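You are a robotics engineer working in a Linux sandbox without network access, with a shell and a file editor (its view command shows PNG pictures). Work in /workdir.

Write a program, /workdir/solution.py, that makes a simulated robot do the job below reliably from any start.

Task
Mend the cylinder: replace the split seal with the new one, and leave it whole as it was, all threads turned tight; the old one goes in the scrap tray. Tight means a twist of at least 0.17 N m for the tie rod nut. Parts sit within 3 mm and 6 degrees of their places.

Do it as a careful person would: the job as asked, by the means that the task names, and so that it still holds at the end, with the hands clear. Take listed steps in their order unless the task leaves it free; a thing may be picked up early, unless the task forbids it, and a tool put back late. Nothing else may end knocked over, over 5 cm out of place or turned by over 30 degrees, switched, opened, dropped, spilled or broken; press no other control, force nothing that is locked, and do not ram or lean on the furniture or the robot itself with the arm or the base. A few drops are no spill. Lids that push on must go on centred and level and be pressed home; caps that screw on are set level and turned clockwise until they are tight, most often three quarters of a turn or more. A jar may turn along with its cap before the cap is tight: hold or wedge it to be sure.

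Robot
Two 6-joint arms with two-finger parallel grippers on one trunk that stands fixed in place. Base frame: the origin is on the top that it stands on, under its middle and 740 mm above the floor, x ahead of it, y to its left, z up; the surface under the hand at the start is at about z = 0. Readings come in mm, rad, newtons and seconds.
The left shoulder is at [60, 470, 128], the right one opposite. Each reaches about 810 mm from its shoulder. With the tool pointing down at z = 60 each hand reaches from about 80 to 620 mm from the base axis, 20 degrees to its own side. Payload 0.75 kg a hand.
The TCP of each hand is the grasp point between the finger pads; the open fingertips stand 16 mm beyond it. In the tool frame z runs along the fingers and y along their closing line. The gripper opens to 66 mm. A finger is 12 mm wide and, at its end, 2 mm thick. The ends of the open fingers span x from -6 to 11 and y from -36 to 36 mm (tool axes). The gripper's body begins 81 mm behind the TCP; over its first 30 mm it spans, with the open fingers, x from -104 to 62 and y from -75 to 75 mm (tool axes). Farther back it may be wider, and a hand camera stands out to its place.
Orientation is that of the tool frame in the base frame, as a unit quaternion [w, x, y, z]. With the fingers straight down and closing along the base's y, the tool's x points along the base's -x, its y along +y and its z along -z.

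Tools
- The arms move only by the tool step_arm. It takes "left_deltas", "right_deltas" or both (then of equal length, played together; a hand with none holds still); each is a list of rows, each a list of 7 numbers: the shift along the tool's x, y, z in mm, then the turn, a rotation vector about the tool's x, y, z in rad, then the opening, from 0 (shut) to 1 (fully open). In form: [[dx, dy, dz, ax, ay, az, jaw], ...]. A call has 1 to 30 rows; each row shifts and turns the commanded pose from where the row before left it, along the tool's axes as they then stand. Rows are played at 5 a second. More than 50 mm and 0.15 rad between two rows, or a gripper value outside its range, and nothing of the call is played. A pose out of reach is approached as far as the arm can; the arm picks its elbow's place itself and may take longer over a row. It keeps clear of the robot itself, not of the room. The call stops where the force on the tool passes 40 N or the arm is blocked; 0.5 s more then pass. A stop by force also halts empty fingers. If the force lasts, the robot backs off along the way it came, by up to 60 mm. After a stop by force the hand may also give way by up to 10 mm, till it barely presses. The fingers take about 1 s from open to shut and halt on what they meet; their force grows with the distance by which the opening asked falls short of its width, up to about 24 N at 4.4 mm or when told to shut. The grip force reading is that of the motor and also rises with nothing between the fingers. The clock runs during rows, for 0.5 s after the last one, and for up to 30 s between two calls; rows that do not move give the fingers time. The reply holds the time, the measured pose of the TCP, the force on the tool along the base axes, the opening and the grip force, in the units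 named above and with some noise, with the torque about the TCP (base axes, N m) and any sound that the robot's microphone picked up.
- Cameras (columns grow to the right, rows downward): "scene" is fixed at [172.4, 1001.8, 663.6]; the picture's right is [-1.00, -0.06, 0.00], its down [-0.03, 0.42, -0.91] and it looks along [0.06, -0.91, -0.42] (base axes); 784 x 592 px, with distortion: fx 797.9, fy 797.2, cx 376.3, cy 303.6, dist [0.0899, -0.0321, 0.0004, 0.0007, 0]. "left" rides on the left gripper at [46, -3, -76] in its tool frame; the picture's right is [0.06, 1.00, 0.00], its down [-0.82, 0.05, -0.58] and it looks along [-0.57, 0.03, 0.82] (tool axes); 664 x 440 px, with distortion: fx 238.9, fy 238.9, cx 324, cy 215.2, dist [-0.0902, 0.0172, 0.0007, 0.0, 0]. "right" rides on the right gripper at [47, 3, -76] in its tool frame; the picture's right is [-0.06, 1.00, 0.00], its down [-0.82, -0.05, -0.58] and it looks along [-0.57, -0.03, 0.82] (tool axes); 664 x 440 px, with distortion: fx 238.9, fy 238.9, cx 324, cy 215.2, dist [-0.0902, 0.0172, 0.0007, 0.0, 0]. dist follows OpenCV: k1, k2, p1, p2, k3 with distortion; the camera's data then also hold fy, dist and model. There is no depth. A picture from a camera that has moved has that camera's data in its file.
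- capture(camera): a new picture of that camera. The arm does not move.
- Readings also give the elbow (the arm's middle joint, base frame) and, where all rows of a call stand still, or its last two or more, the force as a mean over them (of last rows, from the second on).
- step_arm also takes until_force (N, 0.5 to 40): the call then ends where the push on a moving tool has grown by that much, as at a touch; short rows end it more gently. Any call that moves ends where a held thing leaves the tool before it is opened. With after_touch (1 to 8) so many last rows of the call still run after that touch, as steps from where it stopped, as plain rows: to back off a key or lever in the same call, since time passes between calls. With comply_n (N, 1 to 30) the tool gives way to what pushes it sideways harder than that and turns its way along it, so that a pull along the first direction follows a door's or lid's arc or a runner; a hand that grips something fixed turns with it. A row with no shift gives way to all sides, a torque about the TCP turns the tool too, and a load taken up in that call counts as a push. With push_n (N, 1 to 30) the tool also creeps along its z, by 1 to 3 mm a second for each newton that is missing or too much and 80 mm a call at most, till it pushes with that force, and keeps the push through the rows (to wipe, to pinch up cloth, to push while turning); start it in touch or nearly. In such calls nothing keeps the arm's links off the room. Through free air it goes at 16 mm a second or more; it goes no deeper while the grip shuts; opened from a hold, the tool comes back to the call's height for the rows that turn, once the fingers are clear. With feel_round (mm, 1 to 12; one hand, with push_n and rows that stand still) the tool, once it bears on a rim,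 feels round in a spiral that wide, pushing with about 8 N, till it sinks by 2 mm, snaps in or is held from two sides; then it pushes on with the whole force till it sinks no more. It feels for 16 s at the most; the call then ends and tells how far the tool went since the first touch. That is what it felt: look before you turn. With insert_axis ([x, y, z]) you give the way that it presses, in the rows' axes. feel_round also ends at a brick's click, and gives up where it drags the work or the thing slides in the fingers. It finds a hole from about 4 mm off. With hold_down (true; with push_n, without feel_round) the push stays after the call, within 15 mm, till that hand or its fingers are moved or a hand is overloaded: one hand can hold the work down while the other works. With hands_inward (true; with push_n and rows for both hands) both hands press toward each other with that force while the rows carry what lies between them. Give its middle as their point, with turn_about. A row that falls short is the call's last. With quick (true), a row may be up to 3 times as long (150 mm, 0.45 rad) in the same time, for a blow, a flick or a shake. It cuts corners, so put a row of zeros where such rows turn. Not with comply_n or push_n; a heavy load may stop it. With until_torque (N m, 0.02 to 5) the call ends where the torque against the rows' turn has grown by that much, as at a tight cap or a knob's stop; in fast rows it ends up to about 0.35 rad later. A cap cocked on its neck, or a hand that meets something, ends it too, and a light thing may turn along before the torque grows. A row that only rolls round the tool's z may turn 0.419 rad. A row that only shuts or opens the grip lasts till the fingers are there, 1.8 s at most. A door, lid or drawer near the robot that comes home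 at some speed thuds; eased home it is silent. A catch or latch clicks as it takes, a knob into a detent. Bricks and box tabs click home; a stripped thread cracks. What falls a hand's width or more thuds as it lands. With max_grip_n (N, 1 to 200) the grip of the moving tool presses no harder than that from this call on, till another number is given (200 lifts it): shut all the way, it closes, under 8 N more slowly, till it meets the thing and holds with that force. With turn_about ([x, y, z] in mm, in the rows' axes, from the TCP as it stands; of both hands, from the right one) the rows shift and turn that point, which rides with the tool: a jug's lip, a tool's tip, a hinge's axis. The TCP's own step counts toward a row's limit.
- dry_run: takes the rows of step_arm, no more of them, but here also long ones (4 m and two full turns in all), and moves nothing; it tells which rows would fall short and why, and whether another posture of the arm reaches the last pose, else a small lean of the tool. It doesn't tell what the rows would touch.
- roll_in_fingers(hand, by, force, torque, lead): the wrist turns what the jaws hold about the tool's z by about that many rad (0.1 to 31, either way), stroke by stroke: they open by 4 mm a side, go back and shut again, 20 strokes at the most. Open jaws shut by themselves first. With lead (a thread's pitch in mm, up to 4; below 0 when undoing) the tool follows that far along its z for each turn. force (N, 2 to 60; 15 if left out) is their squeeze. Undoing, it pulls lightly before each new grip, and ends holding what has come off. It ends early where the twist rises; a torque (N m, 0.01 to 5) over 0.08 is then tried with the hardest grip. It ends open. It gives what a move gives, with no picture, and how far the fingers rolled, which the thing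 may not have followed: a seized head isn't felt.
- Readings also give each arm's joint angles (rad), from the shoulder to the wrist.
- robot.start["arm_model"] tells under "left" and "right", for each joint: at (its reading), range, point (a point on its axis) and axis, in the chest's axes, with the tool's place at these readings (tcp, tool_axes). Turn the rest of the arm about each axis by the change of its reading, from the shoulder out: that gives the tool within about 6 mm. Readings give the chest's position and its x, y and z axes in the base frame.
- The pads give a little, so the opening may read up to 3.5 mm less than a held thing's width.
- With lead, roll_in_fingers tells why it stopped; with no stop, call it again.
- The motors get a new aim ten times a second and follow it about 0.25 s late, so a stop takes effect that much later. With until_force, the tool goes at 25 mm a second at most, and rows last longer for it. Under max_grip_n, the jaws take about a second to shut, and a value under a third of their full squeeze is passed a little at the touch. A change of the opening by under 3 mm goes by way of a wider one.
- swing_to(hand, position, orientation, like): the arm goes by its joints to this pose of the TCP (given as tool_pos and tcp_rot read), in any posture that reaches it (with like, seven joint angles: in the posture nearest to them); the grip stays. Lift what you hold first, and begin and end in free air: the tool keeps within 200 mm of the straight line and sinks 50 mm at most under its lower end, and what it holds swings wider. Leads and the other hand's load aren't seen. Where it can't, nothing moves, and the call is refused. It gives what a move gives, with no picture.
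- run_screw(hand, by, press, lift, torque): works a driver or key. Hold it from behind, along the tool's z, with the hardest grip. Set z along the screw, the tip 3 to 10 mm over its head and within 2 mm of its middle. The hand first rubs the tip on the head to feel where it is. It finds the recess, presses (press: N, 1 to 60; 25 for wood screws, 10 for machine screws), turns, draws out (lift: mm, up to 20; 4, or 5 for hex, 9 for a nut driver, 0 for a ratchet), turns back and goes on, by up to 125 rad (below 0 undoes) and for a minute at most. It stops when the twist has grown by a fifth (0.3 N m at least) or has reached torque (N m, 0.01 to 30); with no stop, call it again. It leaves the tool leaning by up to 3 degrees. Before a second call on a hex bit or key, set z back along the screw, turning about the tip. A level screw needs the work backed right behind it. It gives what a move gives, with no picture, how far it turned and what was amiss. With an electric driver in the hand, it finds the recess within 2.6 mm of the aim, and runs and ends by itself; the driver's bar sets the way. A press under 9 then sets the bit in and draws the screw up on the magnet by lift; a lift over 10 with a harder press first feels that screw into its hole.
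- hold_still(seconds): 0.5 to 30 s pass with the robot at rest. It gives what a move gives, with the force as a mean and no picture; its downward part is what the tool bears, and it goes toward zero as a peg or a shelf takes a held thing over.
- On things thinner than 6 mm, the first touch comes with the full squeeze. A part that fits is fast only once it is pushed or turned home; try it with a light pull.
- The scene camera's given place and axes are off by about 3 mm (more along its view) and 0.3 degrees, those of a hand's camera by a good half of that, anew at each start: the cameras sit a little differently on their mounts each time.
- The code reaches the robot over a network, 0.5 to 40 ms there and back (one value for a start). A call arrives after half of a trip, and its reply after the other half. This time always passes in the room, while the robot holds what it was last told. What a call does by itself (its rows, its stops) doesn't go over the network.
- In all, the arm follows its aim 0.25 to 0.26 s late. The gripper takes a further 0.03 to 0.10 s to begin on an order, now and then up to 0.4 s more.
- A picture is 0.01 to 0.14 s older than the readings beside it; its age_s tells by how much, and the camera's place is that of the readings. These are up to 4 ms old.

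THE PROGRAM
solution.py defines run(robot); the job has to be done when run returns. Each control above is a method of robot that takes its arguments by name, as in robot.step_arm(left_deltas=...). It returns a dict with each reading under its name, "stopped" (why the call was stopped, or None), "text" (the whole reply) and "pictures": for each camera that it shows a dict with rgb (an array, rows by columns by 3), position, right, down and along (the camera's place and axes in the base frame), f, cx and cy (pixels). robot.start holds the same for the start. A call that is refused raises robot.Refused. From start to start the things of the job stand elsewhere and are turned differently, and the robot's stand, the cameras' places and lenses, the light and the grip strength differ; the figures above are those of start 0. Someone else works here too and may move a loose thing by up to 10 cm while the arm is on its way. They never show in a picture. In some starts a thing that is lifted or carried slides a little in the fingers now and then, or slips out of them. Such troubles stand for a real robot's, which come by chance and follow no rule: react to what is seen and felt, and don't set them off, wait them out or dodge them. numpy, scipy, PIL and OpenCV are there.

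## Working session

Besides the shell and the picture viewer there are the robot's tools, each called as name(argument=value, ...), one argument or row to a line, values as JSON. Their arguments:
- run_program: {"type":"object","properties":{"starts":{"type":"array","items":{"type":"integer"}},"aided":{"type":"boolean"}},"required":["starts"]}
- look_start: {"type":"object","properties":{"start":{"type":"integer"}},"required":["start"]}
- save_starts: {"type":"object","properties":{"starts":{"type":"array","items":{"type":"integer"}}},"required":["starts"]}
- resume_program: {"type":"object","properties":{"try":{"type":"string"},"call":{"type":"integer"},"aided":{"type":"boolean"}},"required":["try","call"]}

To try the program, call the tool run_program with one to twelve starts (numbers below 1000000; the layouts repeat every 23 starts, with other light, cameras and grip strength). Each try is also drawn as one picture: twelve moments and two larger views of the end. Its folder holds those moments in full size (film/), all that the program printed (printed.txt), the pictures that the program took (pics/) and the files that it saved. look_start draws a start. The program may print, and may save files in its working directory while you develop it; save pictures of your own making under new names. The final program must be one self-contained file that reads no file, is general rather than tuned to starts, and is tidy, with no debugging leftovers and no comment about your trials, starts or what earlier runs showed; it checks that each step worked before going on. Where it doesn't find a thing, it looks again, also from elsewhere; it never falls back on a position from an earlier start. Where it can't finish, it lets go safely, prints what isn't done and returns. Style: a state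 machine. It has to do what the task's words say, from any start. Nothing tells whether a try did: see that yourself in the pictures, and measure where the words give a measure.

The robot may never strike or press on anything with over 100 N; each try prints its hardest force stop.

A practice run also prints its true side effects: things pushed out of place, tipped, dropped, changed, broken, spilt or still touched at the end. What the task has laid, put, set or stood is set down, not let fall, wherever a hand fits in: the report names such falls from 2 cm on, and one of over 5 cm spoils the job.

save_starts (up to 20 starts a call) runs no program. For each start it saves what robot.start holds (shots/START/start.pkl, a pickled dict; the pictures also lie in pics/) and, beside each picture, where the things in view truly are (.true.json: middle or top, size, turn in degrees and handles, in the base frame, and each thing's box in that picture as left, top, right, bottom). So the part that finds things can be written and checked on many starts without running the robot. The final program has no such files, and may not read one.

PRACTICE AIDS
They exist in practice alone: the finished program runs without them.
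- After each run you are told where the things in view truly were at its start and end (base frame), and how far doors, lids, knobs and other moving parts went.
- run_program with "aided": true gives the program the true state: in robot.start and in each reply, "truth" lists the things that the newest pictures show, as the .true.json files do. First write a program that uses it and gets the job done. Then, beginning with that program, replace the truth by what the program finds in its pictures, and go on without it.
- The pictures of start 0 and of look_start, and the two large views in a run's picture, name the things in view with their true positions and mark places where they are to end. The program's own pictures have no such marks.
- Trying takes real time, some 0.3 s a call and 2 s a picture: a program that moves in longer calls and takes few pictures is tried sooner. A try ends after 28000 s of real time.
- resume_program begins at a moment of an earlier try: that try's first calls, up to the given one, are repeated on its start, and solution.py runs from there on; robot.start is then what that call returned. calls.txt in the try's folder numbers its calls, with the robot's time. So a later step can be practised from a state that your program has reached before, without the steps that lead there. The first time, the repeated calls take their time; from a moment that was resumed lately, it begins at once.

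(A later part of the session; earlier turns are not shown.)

```bash
cd /workdir; cat src/i_job.py
```

```text
# --------------------------------------------------------------------------------------
# The job, as a state machine
# --------------------------------------------------------------------------------------


class State(Enum):
    SURVEY = auto()     # find the cylinder, the new seal, the tray and the free room
    CHOOSE = auto()     # pick the part whose turn it is
    UNSCREW = auto()    # turn a nut off its thread
    GRIP = auto()       # take hold of a part on the cylinder
    LIFT = auto()       # lift the held part clear, and see where it is to go
    PUT_BACK = auto()   # lower it again, because the piston rod has come with it
    PARK = auto()       # set it down on the bench
    SCRAP = auto()      # lay it in the scrap tray
    FETCH = auto()      # pick a part up from the bench
    FIT = auto()        # put it on the cylinder
    SCREW = auto()      # run a nut down to its seat
    TIGHTEN = auto()    # turn a nut tight
    SEARCH = auto()     # look for a part that is not where it was
    RECOVER = auto()    # get the hand free after a step that failed
    GIVE_UP = auto()
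    FINISH = auto()
    DONE = auto()


class Job:
    SWING = 2.85                # how far the wrist turns each way in a stroke
    TIGHT, ENOUGH = 0.215, 0.3  # twists as read, with the wrist's friction: the least to accept, and the most to give
    ROUNDS = 3                  # each nut that is tightened eases the others, so all are gone over crosswise this often
    TUG = 15.0                  # a pull that is more than the friction of the arm
    PATIENCE, STEPS = 12, 400   # the most failures with one part, and the most steps in all

    def __init__(self, robot):
        self.cell = Cell(robot)
        self.planner = Planner(self.cell)
        self.part, self.surveyed, self.failures = None, False, []
        self.distrust_grip = False

    def run(self):
        state = State.SURVEY
        for _ in range(self.STEPS):
            state = self.step(state)
            if state is State.DONE:
                return
        self.step(State.GIVE_UP)
        self.step(State.FINISH)

    def step(self, state):
        """Does the work of one state and gives the next."""
        try:
            return getattr(self, state.name.lower())()
        except (Trouble, self.cell.robot.Refused) as trouble:
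            onward = self.setback(trouble, State.RECOVER)
            return {State.GIVE_UP: State.FINISH, State.FINISH: State.DONE}.get(state, onward)

    def setback(self, what, state):
        """Notes a failure. Gives the state with which to go on, unless the part has failed too often."""
        print(f"Setback: {what}.")
        self.failures.append(self.part)
        return State.GIVE_UP if self.is_hopeless(self.part) else state

    def is_hopeless(self, part):
        return self.failures.count(part) >= self.PATIENCE

    # Finding things

    def survey(self):
        cell = self.cell
        for arm in cell.arms:
            cell.hover(arm, 400, 300)
            if not arm.calibrate(View(cell.robot.start["pictures"][arm.side])) and not arm.calibrate(arm.look()):
                raise Trouble(f"the {arm.side} camera does not show its fingers")
        views = [View(reply["pictures"]["scene"]) for reply in (cell.robot.start, cell.robot.capture(camera="scene"))]
        views = [view for view in views if cell.see_cylinder(view)][-1:]
        if not views and not any([cell.see_cylinder(arm.look()) for arm in cell.tour()]):
            raise Trouble("the cylinder is not found")
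        self.list_parts()
        views += [cell.sight(35) for _ in cell.tour()]
        further = self.views_around(cell.cylinder)
        while not self.see_supplies(views):
            cell.map_bench(views)
            views.append(next(further, None))
            if views[-1] is None:
                raise Trouble(f"the {'scrap tray' if cell.tray is None else 'new seal'} is not found")
        cell.map_bench(views)
        self.planner.reserve(self.old_seal, self.new_seal)
        self.surveyed = True
        return State.CHOOSE

    def see_supplies(self, views):
        """Looks for the new seal and the scrap tray, as far as they are not known. Tells whether both now are."""
        cell = self.cell
        seal = self.new_seal.where is Where.ON_BENCH or cell.see_standing(views, self.new_seal, 450)
        tray = cell.tray is not None or cell.see_tray(views, cell.cylinder, 500)
        return seal and tray

    def list_parts(self):
        cylinder = self.cell.cylinder
        self.nuts = [Part(f"{rank} nut", NUT_KIND, cylinder, TIE_RODS[corner])
                     for rank, corner in (("first", 0), ("second", 2), ("third", 1), ("fourth", 3))]
        self.head, self.barrel = Part("head", HEAD_KIND, cylinder), Part("barrel", BARREL_KIND, cylinder)
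        self.old_seal, self.new_seal = Part("split seal", OLD_SEAL_KIND, cylinder), Part("new seal", NEW_SEAL_KIND, cylinder)
        self.new_seal.where = Where.LOST
        self.cell.parts = [*self.nuts, self.head, self.barrel, self.old_seal, self.new_seal]

    def views_around(self, place):
        """Views down on the bench, from over a place and from ever farther round it."""
        for offset in (np.zeros(2), *circle(130, 4), *circle(280, 8)):
            found = self.planner.viewpoint(pose([*offset, 0]) @ place)
            if found:
                arm, tool = found
                self.cell.use(arm)
                self.cell.travel(tool)
                yield self.cell.sight(20)

    def search(self):
        cell, part = self.cell, self.part
        for view in self.views_around(part.pose):
            if apart(part.pose, part.home) < 120 and cell.see_mounted(view, part, (0, part.kind.rest, *part.kind.gates)):
                return State.CHOOSE
            if part is self.old_seal and cell.see_in_tray(view, part):
                part.where = Where.SCRAPPED
                return State.CHOOSE
            if cell.see_standing([view], part, 450):
                return State.CHOOSE
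        raise Trouble(f"the {part.name} is not found")

    # The order of the work

    def pending(self):
        """The parts that still need work, in the order of the work, each with the state that begins it."""
        work = [(part, State.SEARCH) for part in self.cell.parts if part.where is Where.LOST]
        if self.old_seal.where is Where.MOUNTED:
            work += [(part, State.UNSCREW if part.kind is NUT_KIND else State.GRIP)
                     for part in (*self.nuts, self.head, self.barrel, self.old_seal) if part.where is Where.MOUNTED]
        for part in (self.old_seal, self.new_seal, self.barrel, self.head, *self.nuts):
            if part.where in (Where.ON_BENCH, Where.HELD):
                work.append((part, State.FETCH if part.where is Where.ON_BENCH else State.LIFT))
            elif part.where is Where.MOUNTED and part.rise > 0:
                work.append((part, State.SCREW if part.kind is NUT_KIND else State.GRIP))
        return work + [(nut, State.TIGHTEN) for nut in sorted(self.nuts, key=lambda nut: -nut.rounds) if nut.rounds]

    def choose(self):
        for part, state in self.pending():
            if not self.is_hopeless(part):
                self.part = part
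                return state
        return State.FINISH

    # Working at the cylinder

    def way_in(self, part, heading):
        """The tool's poses over the cylinder, and just clear of a part on it; a leaning hand comes from behind."""
        grip = part.grip(part.pose, heading)
        back = rot(Z * heading) @ X * (35 if part.kind.tilt > 0.5 else 0)
        return pose(Z * (OVER_ROD - grip[2, 3]) - back) @ grip, raised(grip, part.clear)

    def reach_in(self, part):
        """Brings the open fingers round a part on the cylinder, unless they are there."""
        cell, arm = self.cell, self.cell.arm
        heading = yaw_of(arm.tool)
        if np.linalg.norm(difference(part.grip(part.pose, heading), arm.tool)[:3]) > 8:
            grip = self.planner.removal(part)
            arm, heading = grip.arm, grip.heading
            cell.use(arm)
            arm.set_jaw(part.kind.opening)
            high, near = self.way_in(part, heading)
            cell.travel(high)
            cell.sight(20, needed=True)
            for share in (0.5, 1) if high[2, 3] - near[2, 3] > 60 else (1,):
                arm.move(between(high, near, share), 10)
                view = cell.sight(needed=True)
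            if part.rise > 0:
                self.measure(view, part)
            arm.settle(near, part.kind.pad, (0.9, 0.9, 6))
            self.descend(part.grip(part.pose, heading), part)
        arm.settle(part.grip(part.pose, heading), part.kind.pad)

    def descend(self, grip, part):
        """Lowers the open fingers round a part, and makes sure that they have not landed on something."""
        arm = self.cell.arm
        arm.move(grip, 5, touching=True)
        if arm.tool[2, 3] > grip[2, 3] + 10:
            raise Trouble(f"the fingers do not go down round the {part.name}")

    def measure(self, view, part):
        """Takes from a view how far a part stands over its seat."""
        rises = (0, THREAD / 2, THREAD) if part.kind is NUT_KIND else (part.rise,)
        if not self.cell.see_mounted(view, part, rises):
            part.where = Where.LOST
            raise Trouble(f"the {part.name} is not seen on the cylinder")

    def draw_back(self, part):
        """Takes the open fingers off a part on the cylinder. Gives the view from just over it."""
        arm = self.cell.arm
        high, near = self.way_in(part, yaw_of(arm.tool))
        arm.move(near, 6, touching=True)
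        view = self.cell.sight()
        arm.move(high, 12)
        return view

    def regrip(self, nut, twist):
        """Turns the open fingers round a nut until the wrist has a twist, and shuts them on it."""
        arm = self.cell.arm
        arm.relax(nut.grip(nut.pose, yaw_of(arm.tool)))
        arm.roll(twist - arm.twist)
        arm.set_jaw(0)
        self.check_grip(nut)

    def turn(self, nut, angle, **options):
        """Turns the gripped nut, clockwise for a positive angle. Tells how far it has gone along its thread."""
        turned = self.cell.arm.roll(angle, **options)
        self.check_grip(nut)
        return turned * PITCH / (2 * np.pi)

    def check_grip(self, nut):
        if not self.cell.holds(nut):
            nut.where = Where.LOST
            raise Trouble(f"the fingers are {self.cell.arm.opening:.0f} mm apart, not on the {nut.name}")

    def unscrew(self):
        cell, nut = self.cell, self.part
        self.reach_in(nut)
        arm, rise = cell.arm, nut.rise
        for _ in range(12):
            self.regrip(nut, self.SWING)
            rise += self.turn(nut, -2 * self.SWING)
            nut.pose = raised(nut.home, min(rise, THREAD))
            if rise > THREAD + 0.4:
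                break
            arm.set_jaw(nut.kind.opening)
        cell.take(nut)
        start = arm.tool
        arm.move(raised(start, 11), 4, touching=True)
        if arm.force[2] < -self.TUG and arm.tool[2, 3] < start[2, 3] + 7:
            arm.move(start, 4, touching=True)
            cell.let_go(Where.MOUNTED, raised(nut.home, THREAD / 2), nut.kind.opening)
            raise Trouble(f"the {nut.name} is still on its thread")
        return State.LIFT

    def grip(self):
        cell, part = self.cell, self.part
        self.reach_in(part)
        cell.sight()
        cell.arm.settle(part.grip(part.pose, yaw_of(cell.arm.tool)), part.kind.pad, (0.8, 0.8, 1.5))
        cell.take(part)
        return State.LIFT

    def lift(self):
        cell, part, arm = self.cell, self.part, self.cell.arm
        if cell.load_is_over_seat:
            heading = yaw_of(arm.tool)
            for rise in (*sorted(part.kind.gates)[:-1], part.kind.hover):
                if rise > cell.load_rise + 8:
                    arm.move(part.carried_to(raised(part.home, rise), heading), 5, touching=True)
                    view = cell.sight()
                    if part is self.old_seal and rise == part.kind.gates[1] and cell.rod_follows(view):
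                        return self.setback("the piston rod has come up with the seal", State.PUT_BACK)
        else:
            cell.rise(max(0, cell.ground(cell.load) + 40 - cell.load[2, 3]), 8)
            cell.sight()
        if self.distrust_grip:
            return State.PARK
        if part is self.old_seal:
            return State.SCRAP if self.planner.at_tray(part, arm) else State.PARK
        if self.old_seal.where is Where.MOUNTED or self.planner.fitting(part) is None:
            return State.PARK
        return State.FIT

    def put_back(self):
        cell, part, arm = self.cell, self.part, self.cell.arm
        arm.move(raised(part.taken_at, 20), 5, touching=True)
        cell.sight()
        arm.settle(raised(part.taken_at, 20), part.kind.pad, (0.5, 0.5, 3))
        arm.move(raised(part.taken_at, -5), 3, touching=True)
        if arm.tool[2, 3] > part.taken_at[2, 3] + 5:
            return self.setback("the piston rod does not go back to its seat", State.PUT_BACK)
        cell.let_go(Where.MOUNTED, part.home, part.kind.opening)
        self.draw_back(part)
        return State.CHOOSE

    def fit(self):
        cell, part, arm, kind = self.cell, self.part, self.cell.arm, self.part.kind
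        heading = self.planner.fitting(part)

        def goal(rise):
            return part.carried_to(raised(part.home, rise), None if kind is HEAD_KIND else heading)

        def passes(gate, press):
            """Lines the part up over a narrow place and lowers it through; after the last one, to its seat."""
            arm.move(goal(gate + 6), 6, touching=gate != kind.gates[0])
            cell.sight(needed=True)
            arm.settle(goal(gate + 6), part.in_hand[:3, 3], (0.6, 0.6, 3))
            if gate - 12 > kind.rest:
                arm.move(goal(gate - 12), 4, touching=True)
                if cell.load_rise > gate - 4 or gate != kind.gates[-1]:
                    return cell.load_rise < gate - 4
            arm.move(goal(kind.rest - press), 3, touching=True)
            cell.sight()
            return cell.load_rise < kind.rest + 3
        cell.travel(goal(kind.hover + 4))
        cell.sight(20, needed=True)
        if self.planner.fitting(part) is None:
            return self.setback(f"the {part.name} has swung in the fingers", State.PARK)
        for gate in kind.gates:
            if not any(passes(gate, press) for press in (4.5, 7, 9)):
                raise Trouble(f"the {part.name} sticks {cell.load_rise:.0f} mm over its seat")
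        cell.let_go(Where.MOUNTED, raised(part.home, kind.rest), kind.opening)
        if kind is not NUT_KIND:
            self.measure(self.draw_back(part), part)
            if part.rise > 0:
                return self.setback(f"the {part.name} stands {part.rise:.0f} mm over its seat", State.CHOOSE)
        return State.CHOOSE

    def screw(self):
        """Runs a nut down. The first one is eased off again, because it tips the head as long as it bears alone."""
        cell, nut = self.cell, self.part
        self.reach_in(nut)
        arm, before = cell.arm, nut.rise
        for other in self.nuts:
            other.rounds = self.ROUNDS
        for _ in range(9):
            self.regrip(nut, -self.SWING)
            sunk = self.turn(nut, 2 * self.SWING, until_torque=0.17)
            seated = bool(arm.stopped)
            nut.pose = raised(nut.home, max(0.1, nut.rise - sunk))
            arm.set_jaw(nut.kind.opening)
            if seated:
                break
        if sum(other.where is Where.MOUNTED for other in self.nuts) == 1:
            self.regrip(nut, np.pi / 2)
            self.turn(nut, -np.pi)
            arm.set_jaw(nut.kind.opening)
        self.measure(self.draw_back(nut), nut)
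        if nut.rise > 0:
            return self.setback(f"the {nut.name} has stopped {nut.rise:.0f} mm over its seat",
                                State.SCREW if nut.rise < before - 1.5 else State.UNSCREW)
        return State.CHOOSE

    def tighten(self):
        """Turns a nut in small steps until the twist is enough or has stopped growing."""
        cell, nut = self.cell, self.part
        self.reach_in(nut)
        arm, twists = cell.arm, []
        self.regrip(nut, -1.5)
        while arm.twist < self.SWING - 0.15 and sum(twist > 0.16 for twist in twists) < 8:
            self.turn(nut, 0.1, pause=3)
            twists.append(arm.moment @ -arm.tool[:3, 2])
            if sum(twists[-2:]) / 2 > self.ENOUGH:
                break
        arm.set_jaw(nut.kind.opening)
        self.draw_back(nut)
        if sum(sorted(twists)[-2:]) / 2 < self.TIGHT:
            return self.setback(f"the twist on the {nut.name} has only reached {max(twists):.2f} N m",
                                State.TIGHTEN if max(twists) > 0.16 else State.SCREW)
        nut.rounds -= 1
        return State.CHOOSE

    # Working at the bench

    def park(self):
        cell, part, arm = self.cell, self.part, self.cell.arm
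        spot, heading = self.planner.parking(part)
        cell.travel(part.lowered_on(spot + Z * 25, heading))
        cell.sight()
        arm.move(part.lowered_on(spot - Z * 5, heading), 5, touching=True)
        hull = apply(cell.load, part.hull)
        if hull[:, 2].min() > 7:
            cell.fixtures.add(hull)
            raise Trouble(f"the {part.name} does not come down on the bench")
        cell.let_go(Where.ON_BENCH, part.at_rest(cell.load), wide_opening(part))
        self.distrust_grip = False
        cell.rise(part.clear + 25)
        if not cell.see_standing([cell.sight()], part, 60):
            part.where = Where.LOST
        return State.CHOOSE

    def scrap(self):
        cell, seal, arm = self.cell, self.part, self.cell.arm
        grip = self.planner.at_tray(seal, arm)

        def goal(height):
            return seal.lowered_on(cell.tray[:3, 3] + Z * (TRAY_FLOOR + height), grip.heading, grip.tilt)
        cell.travel(goal(40))
        if not cell.tray_is_there(cell.sight()):
            if not any(cell.see_tray([view], cell.tray, 200) for view in self.views_around(cell.tray)):
                raise Trouble("the scrap tray is not found")
            return self.setback("the scrap tray has been moved", State.LIFT)
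        arm.move(goal(1), 5, touching=True)
        cell.let_go(Where.SCRAPPED, cell.load, FULL_OPENING)
        cell.rise(45)
        if not cell.see_in_tray(cell.sight(), seal):
            seal.where = Where.LOST
        return State.CHOOSE

    def fetch(self):
        cell, part = self.cell, self.part
        grip = self.planner.fetching(part, part.pose) or self.planner.shifting(part)
        if not grip:
            part.where = Where.LOST
            raise Trouble(f"neither hand can get at the {part.name}")
        arm, planned, pad = grip.arm, part.pose, part.hold(part.pose)[1]

        def goal(height):
            turned = wrapped(azimuth(part.pose) - azimuth(planned)) if lying(planned) else 0
            return raised(part.grip(part.pose, grip.heading + turned, grip.tilt), height)
        cell.use(arm)
        arm.set_jaw(wide_opening(part))
        for approach, height in ((cell.travel, part.clear + 35), (lambda tool: arm.move(tool, 8), part.clear)):
            approach(goal(height))
            if not cell.see_standing([cell.sight()], part, 130):
                part.where = Where.LOST
            if part.where is Where.LOST or apart(part.pose, planned) > 12 or part.pose[:3, 2] @ planned[:3, 2] < 0.95:
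                return self.setback(f"the {part.name} is not as it was last seen", State.CHOOSE)
        arm.settle(goal(part.clear), pad, (0.9, 0.9, 6))
        self.descend(goal(0), part)
        arm.settle(goal(0), pad, (0.7, 0.7, 2))
        cell.take(part)
        return State.LIFT

    # Ending

    def recover(self):
        cell, part, arm = self.cell, self.part, self.cell.arm
        if not self.surveyed:
            return State.SURVEY
        arm.relax()
        self.distrust_grip = bool(cell.held) and cell.holds(part)
        if self.distrust_grip:
            return State.LIFT
        if cell.held:
            cell.lose()
        arm.set_jaw(max(arm.jaw, part.kind.opening))
        height = OVER_ROD if apart(arm.tool, cell.cylinder) < 50 else 70
        arm.move(raised(arm.tool, max(0, height - arm.tool[2, 3])), 8, touching=True)
        return State.CHOOSE

    def give_up(self):
        """Frees the hand. The rest of the job goes on only if it is the split seal that could not be scrapped."""
        cell, part = self.cell, self.part
        if cell.held and cell.holds(part) and not (cell.load_is_over_seat and cell.load_rise < part.kind.gates[0]):
            self.park()
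        elif cell.held:
            cell.lose()
        elif part:
            cell.arm.set_jaw(max(cell.arm.jaw, part.kind.opening))
        if part and part is self.old_seal and apart(part.pose, part.home) > 60:
            return State.CHOOSE
        return State.FINISH

    def finish(self):
        if not self.surveyed:
            print("Not done: the cylinder has not been touched.")
            return State.DONE
        work = dict(reversed(self.pending()))
        if work:
            print("Not done: " + ", ".join(f"{part.name} ({state.name.lower()})" for part, state in work.items()))
        else:
            print("The cylinder has its new seal and is whole and tight; the split seal is in the scrap tray.")
        for arm in self.cell.arms:
            self.cell.withdraw(arm)
        return State.DONE


def run(robot):
    Job(robot).run()
```

```bash
cd /workdir; cat src/g_cell.py
```

```text
# --------------------------------------------------------------------------------------
# The parts, and what is known of the whole work place
# --------------------------------------------------------------------------------------


@dataclass(frozen=True, eq=False)
class Kind:
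    """What a sort of part looks like, how it is held and how it goes on the cylinder."""
    solids: list
    looks: tuple            # the patterns by which it is found
    corners: np.ndarray     # its outline from above
    height: float
    seat: float             # the height of its foot on the cylinder
    width: float            # the opening that is read when it is held
    opening: float          # the opening with which the fingers pass it on the cylinder
    contact: float          # the height on it at which the pads hold
    pad: tuple              # the same point in the tool's frame
    tilt: float             # the lean of the hand
    slant: float            # the hand's heading on the cylinder, give or take quarter turns; None for any
    hover: float            # how far over its seat it is free
    gates: tuple            # how far over its seat it meets a narrow place
    rest: float = 0.0       # how far over its seat it comes to rest when it is put on
    details: tuple = ()     # further solids, which show only from as near as the fingers
    stances: tuple = ()     # how it may come to rest after a fall, other than upright


def leaning(lean, turns, middle, height):
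    """Poses of a part that leans each of these ways, with its middle at a height."""
    return tuple(pose(Z * height, rot(Z * turn) @ rot(Y * lean)) @ pose(-Z * middle) for turn in np.radians(turns))


PAD = (3.5, 0, 10)
NUT_KIND = Kind(NUT, (NUT_LOOKS,), circle(11.5), 22, 132, 21.4, 28.7, 17, (0, 0, 10), 0.0, None, 34, (11,), 7, NUT_FACE,
                stances=leaning(np.pi, [0], 11, 11) + leaning(np.pi / 2, range(0, 360, 30), 11, 11)
                + leaning(0.93, range(0, 360, 30), 11, 12.8))
HEAD_KIND = Kind(HEAD, (HEAD_LOOKS,), box(50, 50, 24), 40, 110, 29.6, 42, 32, PAD, 0.25, None, 84, (64, 49, 28.5))
BARREL_KIND = Kind(BARREL, (BARREL_LOOKS, LYING_BARREL_LOOKS), circle(28.5), 80, 34, 55.3, 66, 62, PAD, 0.15, 0.0, 163,
                   (140, 72, 30), stances=leaning(np.pi / 2, range(0, 180, 15), 40, 28))
NEW_SEAL_KIND, OLD_SEAL_KIND = (
    Kind(solids, (looks,), circle(24.5), 14, 50, 47.2, 54, 11, (3, 0, 11), 0.97, np.pi / 4, 138, (124, 64, 15),
         stances=leaning(0.28, range(0, 360, 45), 7, 13.5))
    for solids, looks in ((NEW_SEAL, NEW_SEAL_LOOKS), (OLD_SEAL, OLD_SEAL_LOOKS)))
WHOLE = (BASE + placed(BARREL, pose(Z * BARREL_KIND.seat)) + placed(HEAD, pose(Z * HEAD_KIND.seat))
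         + [solid for corner in TIE_RODS for solid in placed(NUT, pose([*corner, NUT_KIND.seat]))])
FIXED_HULLS = (column(box(60, 80), 13), column(box(38, 54), 34), column(box(32, 32), 146), column(circle(8), 174))
HULLS_OVER_HEAD = (column(circle(14), 150), FIXED_HULLS[3], *(column(circle(3) + corner, 142) for corner in TIE_RODS))
MAST_HULLS = (column(circle(50), 110), column(box(80, 28, at=(-76, 0)), 440))
TRAY_HULL, TRAY_HOLLOW = column(box(66, 56), 22), column(box(58, 48), 22)
TRAY_FLOOR, PLATE_TOP, HEAD_TOP = 4.0, 10.0, 132.5
PITCH, THREAD = 1.25, 7.0       # of the nuts: rise per turn, and rise until they are off
OVER_ROD = 205.0                # the height of the tool at which the fingers pass over the piston rod
SEATED = 2.5                    # the most that a part on its seat may seem to stand over it
LEAN_BACK, LEAN_ON = -0.6, 0.97  # how far a hand at the bench can lean each way: a quarter turn in all


def fallen(T):
    return T[2, 2] < 0.7


def lying(T):
    return abs(T[2, 2]) < 0.7


def azimuth(T):
    """The way that the top of a lying part points."""
    return float(np.arctan2(T[1, 2], T[0, 2]))


def askew(T, heading):
    """How far a lying part turns when fingers with this heading shut on its sides or on its ends."""
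    return wrapped(4 * (heading - azimuth(T))) / 4 if lying(T) else 0.0


class Where(Enum):
    MOUNTED = auto()
    HELD = auto()
    ON_BENCH = auto()
    SCRAPPED = auto()
    LOST = auto()


AT_REST = (Where.MOUNTED, Where.ON_BENCH)


class Part:
    def __init__(self, name, kind, cylinder, at=(0, 0)):
        self.name, self.kind = name, kind
        self.home = self.pose = cylinder @ pose([*at, kind.seat])
        self.where = Where.MOUNTED
        self.hull = column(kind.corners, kind.height)
        self.in_hand = None     # its pose in the tool's frame while it is held
        self.taken_at = None    # the tool's pose when it was gripped
        self.heading = None     # that of the hand that set it down
        self.port = None        # the side of the head that has the port
        self.rounds = 0         # how often it still has to be tightened

    @property
    def rise(self):
        return self.pose[2, 3] - self.home[2, 3]

    @property
    def middle(self):
        return self.pose @ pose(Z * self.kind.height / 2)

    @property
    def clear(self):
        """How far over the grip the fingertips are clear of it."""
        return self.kind.height - self.hold(self.pose)[0] + 14

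    def hold(self, place):
        """The height on it and the point of the tool at which it is held when it rests at a place."""
        return (self.kind.height / 2 + 1, PAD) if fallen(place) else (self.kind.contact, self.kind.pad)

    def grip(self, place, heading, tilt=None):
        """The tool's pose that grips the part where it rests at a place."""
        axes = hand_axes(heading, self.kind.tilt if tilt is None else tilt)
        contact, pad = self.hold(place)
        return pose(apply(place, Z * contact), axes) @ pose(-np.array(pad))

    def carried_to(self, place, heading=None):
        """The tool's pose that brings the held part to a place, turned there so that the hand has the heading."""
        tool = place @ inv(self.in_hand)
        if heading is None:
            return tool
        return pose(place[:3, 3], rot(Z * (heading - yaw_of(tool))) @ place[:3, :3]) @ inv(self.in_hand)

    def lowered_on(self, spot, heading, tilt=None):
        """The tool's pose at which the held part touches down on a spot.

        If no tilt is given, the part stands upright, or as near to that by quarter turns as the hand can lean."""
        if tilt is None:
            x, y, z = self.in_hand[:3, 2]
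            tilts = np.arctan2(-x, -z) * (abs(y) < 0.7) + np.array([0, -1, 1, -2, 2]) * np.pi / 2
            tilt = next(t for t in tilts if LEAN_BACK - 0.25 < t < LEAN_ON + 0.25).clip(LEAN_BACK - 0.05, LEAN_ON + 0.03)
        axes = hand_axes(heading, tilt)
        hull = apply(pose(R=axes) @ self.in_hand, self.hull)
        return pose(spot - [*hull[:, :2].mean(0), hull[:, 2].min()], axes)

    def at_rest(self, T, ground=0.0):
        """The pose in which it comes to rest from T on level ground: upright, on its side or on its top."""
        if not fallen(T):
            return upright(T, ground)
        half, lean = self.kind.height / 2, round(lean_of(T) / (np.pi / 2)) * np.pi / 2
        middle = [*apply(T, Z * half)[:2], ground + (self.kind.width / 2 if lying(T) else half)]
        return pose(middle, rot(Z * azimuth(T)) @ rot(Y * lean)) @ pose(-Z * half)


class Cell:
    """The arms, the bench and the parts: where all is, and the moves and looks that the job is made of."""

    FLOOR, SAG = 90.0, 8.0      # how high a hand crosses the bench, and how far it and its load may hang under that

    def __init__(self, robot):
        self.robot = robot
        self.arms = [Arm(robot, side) for side in ("left", "right")]
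        self.fixtures = Room()
        self.cylinder = self.tray = self.held = None
        self.parts = []

    def room(self, without=None):
        room = Room(self.fixtures.heights)
        if self.tray is not None and without is not self.tray:
            room.add(apply(self.tray, TRAY_HULL))
        for part in self.parts:
            if part is not without and part.where in AT_REST:
                room.add(apply(part.pose, part.hull))
        return room

    def surroundings(self, without=None):
        """The room without the cylinder, within which the hand works by fixed, narrow ways."""
        room = self.room(without)
        room.clear(apply(self.cylinder, column(box(62, 62), 0)))
        return room

    def room_round(self, part, place):
        """The room for a hand that grips a part at a place: without the part and without what it rests on."""
        ground = self.ground(place)
        room = self.surroundings(part) if ground == HEAD_TOP else self.room(part)
        room.heights[room.heights <= ground + 3] = 0
        hulls = []
        if ground == HEAD_TOP:
            hulls = [apply(self.cylinder, hull) for hull in HULLS_OVER_HEAD]
            hulls += [apply(nut.pose, nut.hull) for nut in self.parts if nut is not part and nut.kind is NUT_KIND]
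        elif ground == TRAY_FLOOR:
            room.clear(apply(self.tray, TRAY_HOLLOW))
            hulls = [apply(seal.pose, seal.hull) for seal in self.parts if seal.where is Where.SCRAPPED]
        for hull in hulls:
            room.add(hull)
        return room

    def map_bench(self, views):
        """Maps all that stands on the bench and has no part in the job."""
        known = [MAST_HULLS[0], apply(self.cylinder, FIXED_HULLS[0])]
        known += [apply(part.pose, part.hull) for part in self.parts if part.where is Where.ON_BENCH]
        known += [] if self.tray is None else [apply(self.tray, TRAY_HULL)]
        self.fixtures.carve(views, known)
        for hull in (*MAST_HULLS, *(apply(self.cylinder, hull) for hull in FIXED_HULLS)):
            self.fixtures.add(hull)

    def in_tray(self, T):
        return self.tray is not None and (abs(apply(inv(self.tray), T[:3, 3])[:2]) < [55, 45]).all()

    def ground(self, T):
        """The height of the level ground under a place: the head, the base plate, the tray or the bench."""
        x, y, z = abs(apply(inv(self.cylinder), T[:3, 3]))
        if x < 50 and y < 50 and z > HEAD_TOP - 10:
            return HEAD_TOP
        if x < 60 and y < 80:
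            return PLATE_TOP
        return TRAY_FLOOR if self.in_tray(T) else 0.0

    def assembly(self, without=None):
        """The solids of the cylinder as it now stands, in its own frame."""
        solids = BASE + placed(ROD, pose(Z * ROD_SEAT))
        for part in self.parts:
            if part is not without and part.where is Where.MOUNTED:
                solids = solids + placed(part.kind.solids, inv(self.cylinder) @ part.pose)
        return solids

    # Moving

    @staticmethod
    def lookout(arm, y=400, z=300):
        """A pose over the arm's own side of the bench, from which its camera looks at the middle."""
        side = np.sign(arm.chain.points[0][1])
        return pose([250, side * y, z], hand_axes(-side * np.pi / 2))

    def hover(self, arm, y, z):
        """Takes an arm from one of its lookouts, or from where it starts, straight to another."""
        self.arm = arm
        arm.follow(arm.sweep(arm.angles, arm.posture(self.lookout(arm, y, z)), 30))

    def tour(self):
        """Leads each hand in over the middle of the bench and back, with halts for looking."""
        for arm in self.arms:
            for y, z in ((400, 300), (230, 290), (60, 280)):
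                self.hover(arm, y, z)
                yield arm
            self.hover(arm, 400, 300)

    def withdraw(self, arm):
        self.arm = arm
        if np.linalg.norm(difference(self.lookout(arm), arm.tool)[:3]) > 25:
            self.travel(self.lookout(arm))

    def use(self, arm):
        """Makes this the working arm, with the other one out of its way."""
        for other in self.arms:
            if other is not arm:
                self.withdraw(other)
        self.arm = arm

    def route(self, first, goal):
        """A way for the hand from a posture up, across and down to the goal, no higher than is needed; or None."""
        arm, room, points = self.arm, self.room(), hand_points(self.arm.opening)
        if self.held:
            points = np.vstack([points, apply(self.held.in_hand, self.held.hull)])
        try:
            ladders = [[first], [arm.posture(goal)]]
        except OutOfReach:
            return None
        start = arm.tool_at(first)
        floor, best, best_merit = min(apart(start, goal), self.FLOOR), None, 2.5
        bent = [[], []]
        for level in np.arange(min(start[2, 3], goal[2, 3]), 350, 15):
            for ladder, off_plumb in zip(ladders, bent):
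                height = level - arm.tool_at(ladder[-1])[2, 3]
                if height > 3:
                    rungs, straight = arm.climb(ladder[-1], height)
                    ladder += rungs
                    off_plumb += rungs if off_plumb or not straight else []
            ups, downs = ladders
            across = arm.sweep(ups[-1], downs[-1], 30)
            tools = [arm.tool_at(angles) for angles in (ups[-1], *across)]
            tools += [between(a, b, 0.5) for a, b in zip(tools, tools[1:])]
            swept = np.vstack([apply(tool, points) for tool in tools]) - Z * self.SAG
            gap = min(room.clearance(apply(arm.tool_at(angles), points)) for angles in (*bent[0], *bent[1], ups[-1]))
            gap = min(gap, room.clearance(swept), 16)
            merit = gap + 0.001 * min(swept[:, 2].min(), floor)
            if merit > best_merit:
                best, best_merit = ups[1:] + across + downs[-2::-1], merit
            if gap == 16 and swept[:, 2].min() >= floor:
                break
        return best

    def travel(self, goal):
        """Takes the hand to the goal: directly, or else by way of a place where it has room to turn."""
        arm = self.arm
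        for stops in ([], [self.lookout(arm, 230, 290)], [self.lookout(arm)]):
            path = [arm.angles]
            for stop in (*stops, goal):
                leg = path and self.route(path[-1], stop)
                path = leg and path + leg
            if path:
                return arm.follow(path[1:])
        raise Trouble(f"the {arm.side} hand has no free way to {goal[:3, 3].round()}")

    def rise(self, height, pace=10):
        self.arm.move(raised(self.arm.tool, height), pace)

    # Holding

    def holds(self, part):
        return abs(self.arm.opening - part.kind.width) < 3.5

    def take(self, part):
        """Shuts the fingers on a part."""
        arm = self.arm
        arm.relax()
        arm.set_jaw(0)
        if not self.holds(part):
            opening = arm.opening
            arm.set_jaw(part.kind.opening)
            raise Trouble(f"the fingers shut to {opening:.0f} mm, not on the {part.name}")
        squared = nudged(part.middle, [0, 0, 0, 0, 0, askew(part.pose, yaw_of(arm.tool))])
        part.in_hand = inv(arm.tool) @ squared @ inv(part.middle) @ part.pose
        part.in_hand[1, 3] -= apply(part.in_hand, Z * part.hold(part.pose)[0])[1]
        part.where, part.taken_at, self.held = Where.HELD, arm.tool, part

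    def lose(self):
        """Gives up the held part as lost. A nut may land on its top, and is taken to have until it is seen otherwise."""
        part = self.held
        place = upright(self.load) @ part.kind.stances[0] if part.kind is NUT_KIND else self.load
        self.let_go(Where.LOST, place, part.kind.opening)

    def let_go(self, where, place, opening):
        part, self.held = self.held, None
        part.where, part.pose, part.heading = where, place, yaw_of(self.arm.tool)
        self.arm.relax()
        self.arm.set_jaw(opening)

    @property
    def load(self):
        """The pose of the held part."""
        return self.arm.tool @ self.held.in_hand

    @property
    def load_rise(self):
        return self.load[2, 3] - self.held.home[2, 3]

    @property
    def load_is_over_seat(self):
        return apart(self.load, self.held.home) < 12 and not fallen(self.load)

    # Looking

    def sight(self, search=8, needed=False):
        """Takes a picture with the working hand, and corrects by it where the hand and its load are."""
        view, others = self.arm.look(), []
        if self.held:
            if not self.holds(self.held):
                raise Trouble(f"the {self.held.name} has left the fingers")
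            self.see_load(view)
            others = [(self.held.kind.solids, self.load)]
        for reach in (search, 30) if needed else (search,):
            if self.arm.locate(view, self.assembly(), self.cylinder, others, reach):
                return view
        if needed:
            raise Trouble("the cylinder is not seen as it should be")
        return view

    def see_load(self, view):
        """Finds how the held part lies in the fingers, where it may slide down and swing about the pads."""
        part, tool, guess = self.held, self.arm.tool, self.load
        solids, others = [*part.kind.solids, *part.kind.details], [(self.assembly(), self.cylinder)]
        to_nudge = np.kron(np.eye(2), tool[:3, :3])
        to_nudge[:3, 3:] = -cross_matrix(guess[:3, 3] - apply(tool, part.kind.pad)) @ tool[:3, :3]
        spread = to_nudge @ np.diag(np.square([2, 1, 3, 0.015, 0.08, 0.03])) @ to_nudge.T

        def fit(drop, swing):
            start = raised(nudged(guess, to_nudge @ [0, 0, 0, 0, swing, 0]), -drop)
            return Fit([view], solids, start, spread, others, search=6)
        best = fit(0, 0)
        if best.support < 0.72:
            slid = max((fit(drop, swing) for drop in (0, 4, 8) for swing in (0, -0.14, 0.14)), key=lambda f: f.support)
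            best = slid if slid.support > best.support + 0.06 else best
        if best.support > 0.45:
            part.in_hand = inv(tool) @ best.pose

    def rod_follows(self, view):
        """Whether the piston rod has come up with the held seal."""
        others = [(self.held.kind.solids, self.load), (BASE, self.cylinder)]
        stayed, lifted = (Fit([view], ROD, T, [1, 1, 1, 0.01, 0.01, 0.001], others, search=3)
                          for T in (raised(self.cylinder, ROD_SEAT), self.load @ pose(Z * (ROD_SEAT - self.held.kind.seat))))
        return lifted.support > stayed.support + 0.15

    def see_mounted(self, view, part, rises):
        """Looks for a part on the cylinder: at about these heights over its seat, or cocked. Tells whether it is there."""
        others, middle = [(self.assembly(part), self.cylinder)], Z * part.kind.height / 2
        guesses = [raised(part.home, rise) for rise in rises] + [part.home @ T for T in part.kind.stances if not fallen(T)]
        fit = max((Fit([view], part.kind.solids, guess, [1, 1, 3, 0.02, 0.02, 0.03], others, search=6) for guess in guesses),
                  key=lambda f: f.support - 0.3 * lean_of(f.pose))
        if fit.support < 0.5 or fit.count < 15:
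            return False
        rise = (apply(fit.pose, middle) - apply(part.home, middle))[2]
        part.where, part.pose = Where.MOUNTED, raised(part.home, rise * (rise > SEATED))
        return True

    def see_cylinder(self, view):
        """Looks for the whole cylinder. From then on, places are reckoned from where this view shows it."""
        for score, guess in CYLINDER_LOOKS.candidates(view, X * 280, 450):
            if score > CYLINDER_LOOKS.least:
                fit = Fit([view], WHOLE, guess, [8, 8, 3, 0.004, 0.004, 0.1], search=8)
                if fit.support > 0.55:
                    self.cylinder = upright(fit.pose)
                    view.camera = self.cylinder @ inv(fit.pose) @ view.camera
                    return True
        return False

    def see_tray(self, views, around, reach):
        found = [TRAY_LOOKS.candidates(view, around[:3, 3], reach, 1)[0] for view in views]
        score, place = max(found, key=lambda candidate: candidate[0])
        if score > TRAY_LOOKS.least:
            self.tray = place
        return score > TRAY_LOOKS.least

    def tray_is_there(self, view):
        """Whether the view shows the tray's floor all round the place of its middle."""
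        floor = np.vstack([circle(radius, 24) for radius in (15, 30, 42)])
        pixels = view.project(apply(self.tray, np.c_[floor, np.full(len(floor), TRAY_FLOOR)]))
        u, v = np.round(pixels[view.shows(pixels)]).astype(int).T
        layers = colour_layers(view)
        return len(u) > 15 and layers["orange"][v, u].mean() > 0.5 and layers["bench"][v, u].mean() < 0.15

    def see_in_tray(self, view, seal):
        fit = Fit([view], [Round(24, 0, 14, ANY, "th", bore=13)], upright(seal.pose, TRAY_FLOOR),
                  [8, 8, 2, 0.03, 0.03, 0.001], search=30)
        return fit.support > 0.45 and fit.count > 20 and self.in_tray(fit.pose)

    def see_standing(self, views, part, reach):
        """Looks for a loose part at its place and within reach of it, a nut also on the head. Tells whether it was found.

        The outline of a nut or of a fallen part is easily mistaken, so that its colours have to agree as well."""
        fit = self.fit_standing(views[-1], part, part.pose) if part.where is Where.ON_BENCH else None
        if not fit or fit.support < 0.55:
            areas = [(upright(part.pose)[:3, 3], reach)]
            if part.kind is NUT_KIND and part.where is Where.LOST:
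                areas.append((apply(self.cylinder, Z * HEAD_TOP), 45))
            finds = [(self.fit_standing(view, part, place), score) for view in views for looks in part.kind.looks
                     for area in areas for score, place in looks.candidates(view, *area, 8) if score > looks.least]
            finds = [(fit.support - (1.1 - score) / 2 * (part.kind is NUT_KIND or fallen(fit.pose)), fit)
                     for fit, score in finds if fit]
            merit, fit = max(finds, key=lambda find: find[0], default=(0, None))
            if merit < 0.55:
                return False
        turn = wrapped(4 * (yaw_of(fit.pose) - yaw_of(part.pose))) / 4 * (part.kind is HEAD_KIND)
        standing = pose(fit.pose[:3, 3], rot(Z * (yaw_of(part.pose) + turn)))
        part.pose, part.where = fit.pose if fallen(fit.pose) else standing, Where.ON_BENCH
        if part.kind is HEAD_KIND:
            self.see_port(fit.views[0], part)
        return True

    def could_show(self, view, part, place):
        """Whether a part at a place would be near enough to be told, in plain sight and not where another one is."""
        eye, middle = view.camera[:3, 3], place @ pose(Z * part.kind.height / 2)
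        near = part.kind.width * view.focal[0] > 11 * np.linalg.norm(middle[:3, 3] - eye)
        taken = [other.middle for other in self.parts if other is not part and other.where in AT_REST]
        return near and not self.fixtures.hides(middle[:3, 3], eye) and all(apart(T, middle) > 14 for T in taken)

    def fit_standing(self, view, part, guess):
        """The best fit of a part that rests near a guessed place, or None."""
        kind, others, ground = part.kind, [(self.assembly(), self.cylinder)], self.ground(guess)

        def fitted(T):
            turn = 0.2 if fallen(T) else 0.12 if kind is HEAD_KIND else 0.001
            lean = 0.15 if ground == HEAD_TOP and fallen(T) else 0.015
            return Fit([view], kind.solids, T, [5, 5, 2.5, lean, lean, turn], others, search=14)

        def credit(fit):
            """Of stances that look alike, the one taken so far wins, and else one on its foot or on its side."""
            axis = fit.pose[:3, 2]
            unlikely = fallen(fit.pose) and abs(axis[2]) > 0.3
            return fit.support + (0.08 if axis @ part.pose[:3, 2] > 0.9 else -0.1 * unlikely)
        if not self.could_show(view, part, guess):
            return None
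        best = fitted(part.at_rest(guess, ground))
        if best.support < 0.65 or kind is NUT_KIND and (best.support < 0.88 or part.where is Where.LOST):
            under = pose([*apply(best.pose if best.support > 0.4 else guess, Z * kind.height / 2)[:2], ground])
            best = max(best, *(fitted(under @ T) for T in (pose(R=rot(Z * yaw_of(guess))), *kind.stances)), key=credit)
        return best if best.count >= 16 and self.could_show(view, part, best.pose) else None

    @staticmethod
    def see_port(view, head):
        """Tells the four sides of the head apart by the blue collar of its port."""
        blue, shares = colour_layers(view)["blue"], []
        collar = np.mgrid[46:52, -7:8:2, 14:22:2].reshape(3, -1).T
        for side in range(4):
            pixels = view.project(apply(head.pose @ pose(R=rot(Z * side * np.pi / 2)), collar))
            u, v = np.round(pixels[view.shows(pixels)]).astype(int).T
            shares.append(blue[v, u].sum() / len(collar))
        side = int(np.argmax(shares))
        if shares[side] > 0.12 and sorted(shares)[-2] < 0.04:
            head.port = side if head.port is None else head.port
            head.pose = head.pose @ pose(R=rot(Z * (side - head.port) * np.pi / 2))
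```

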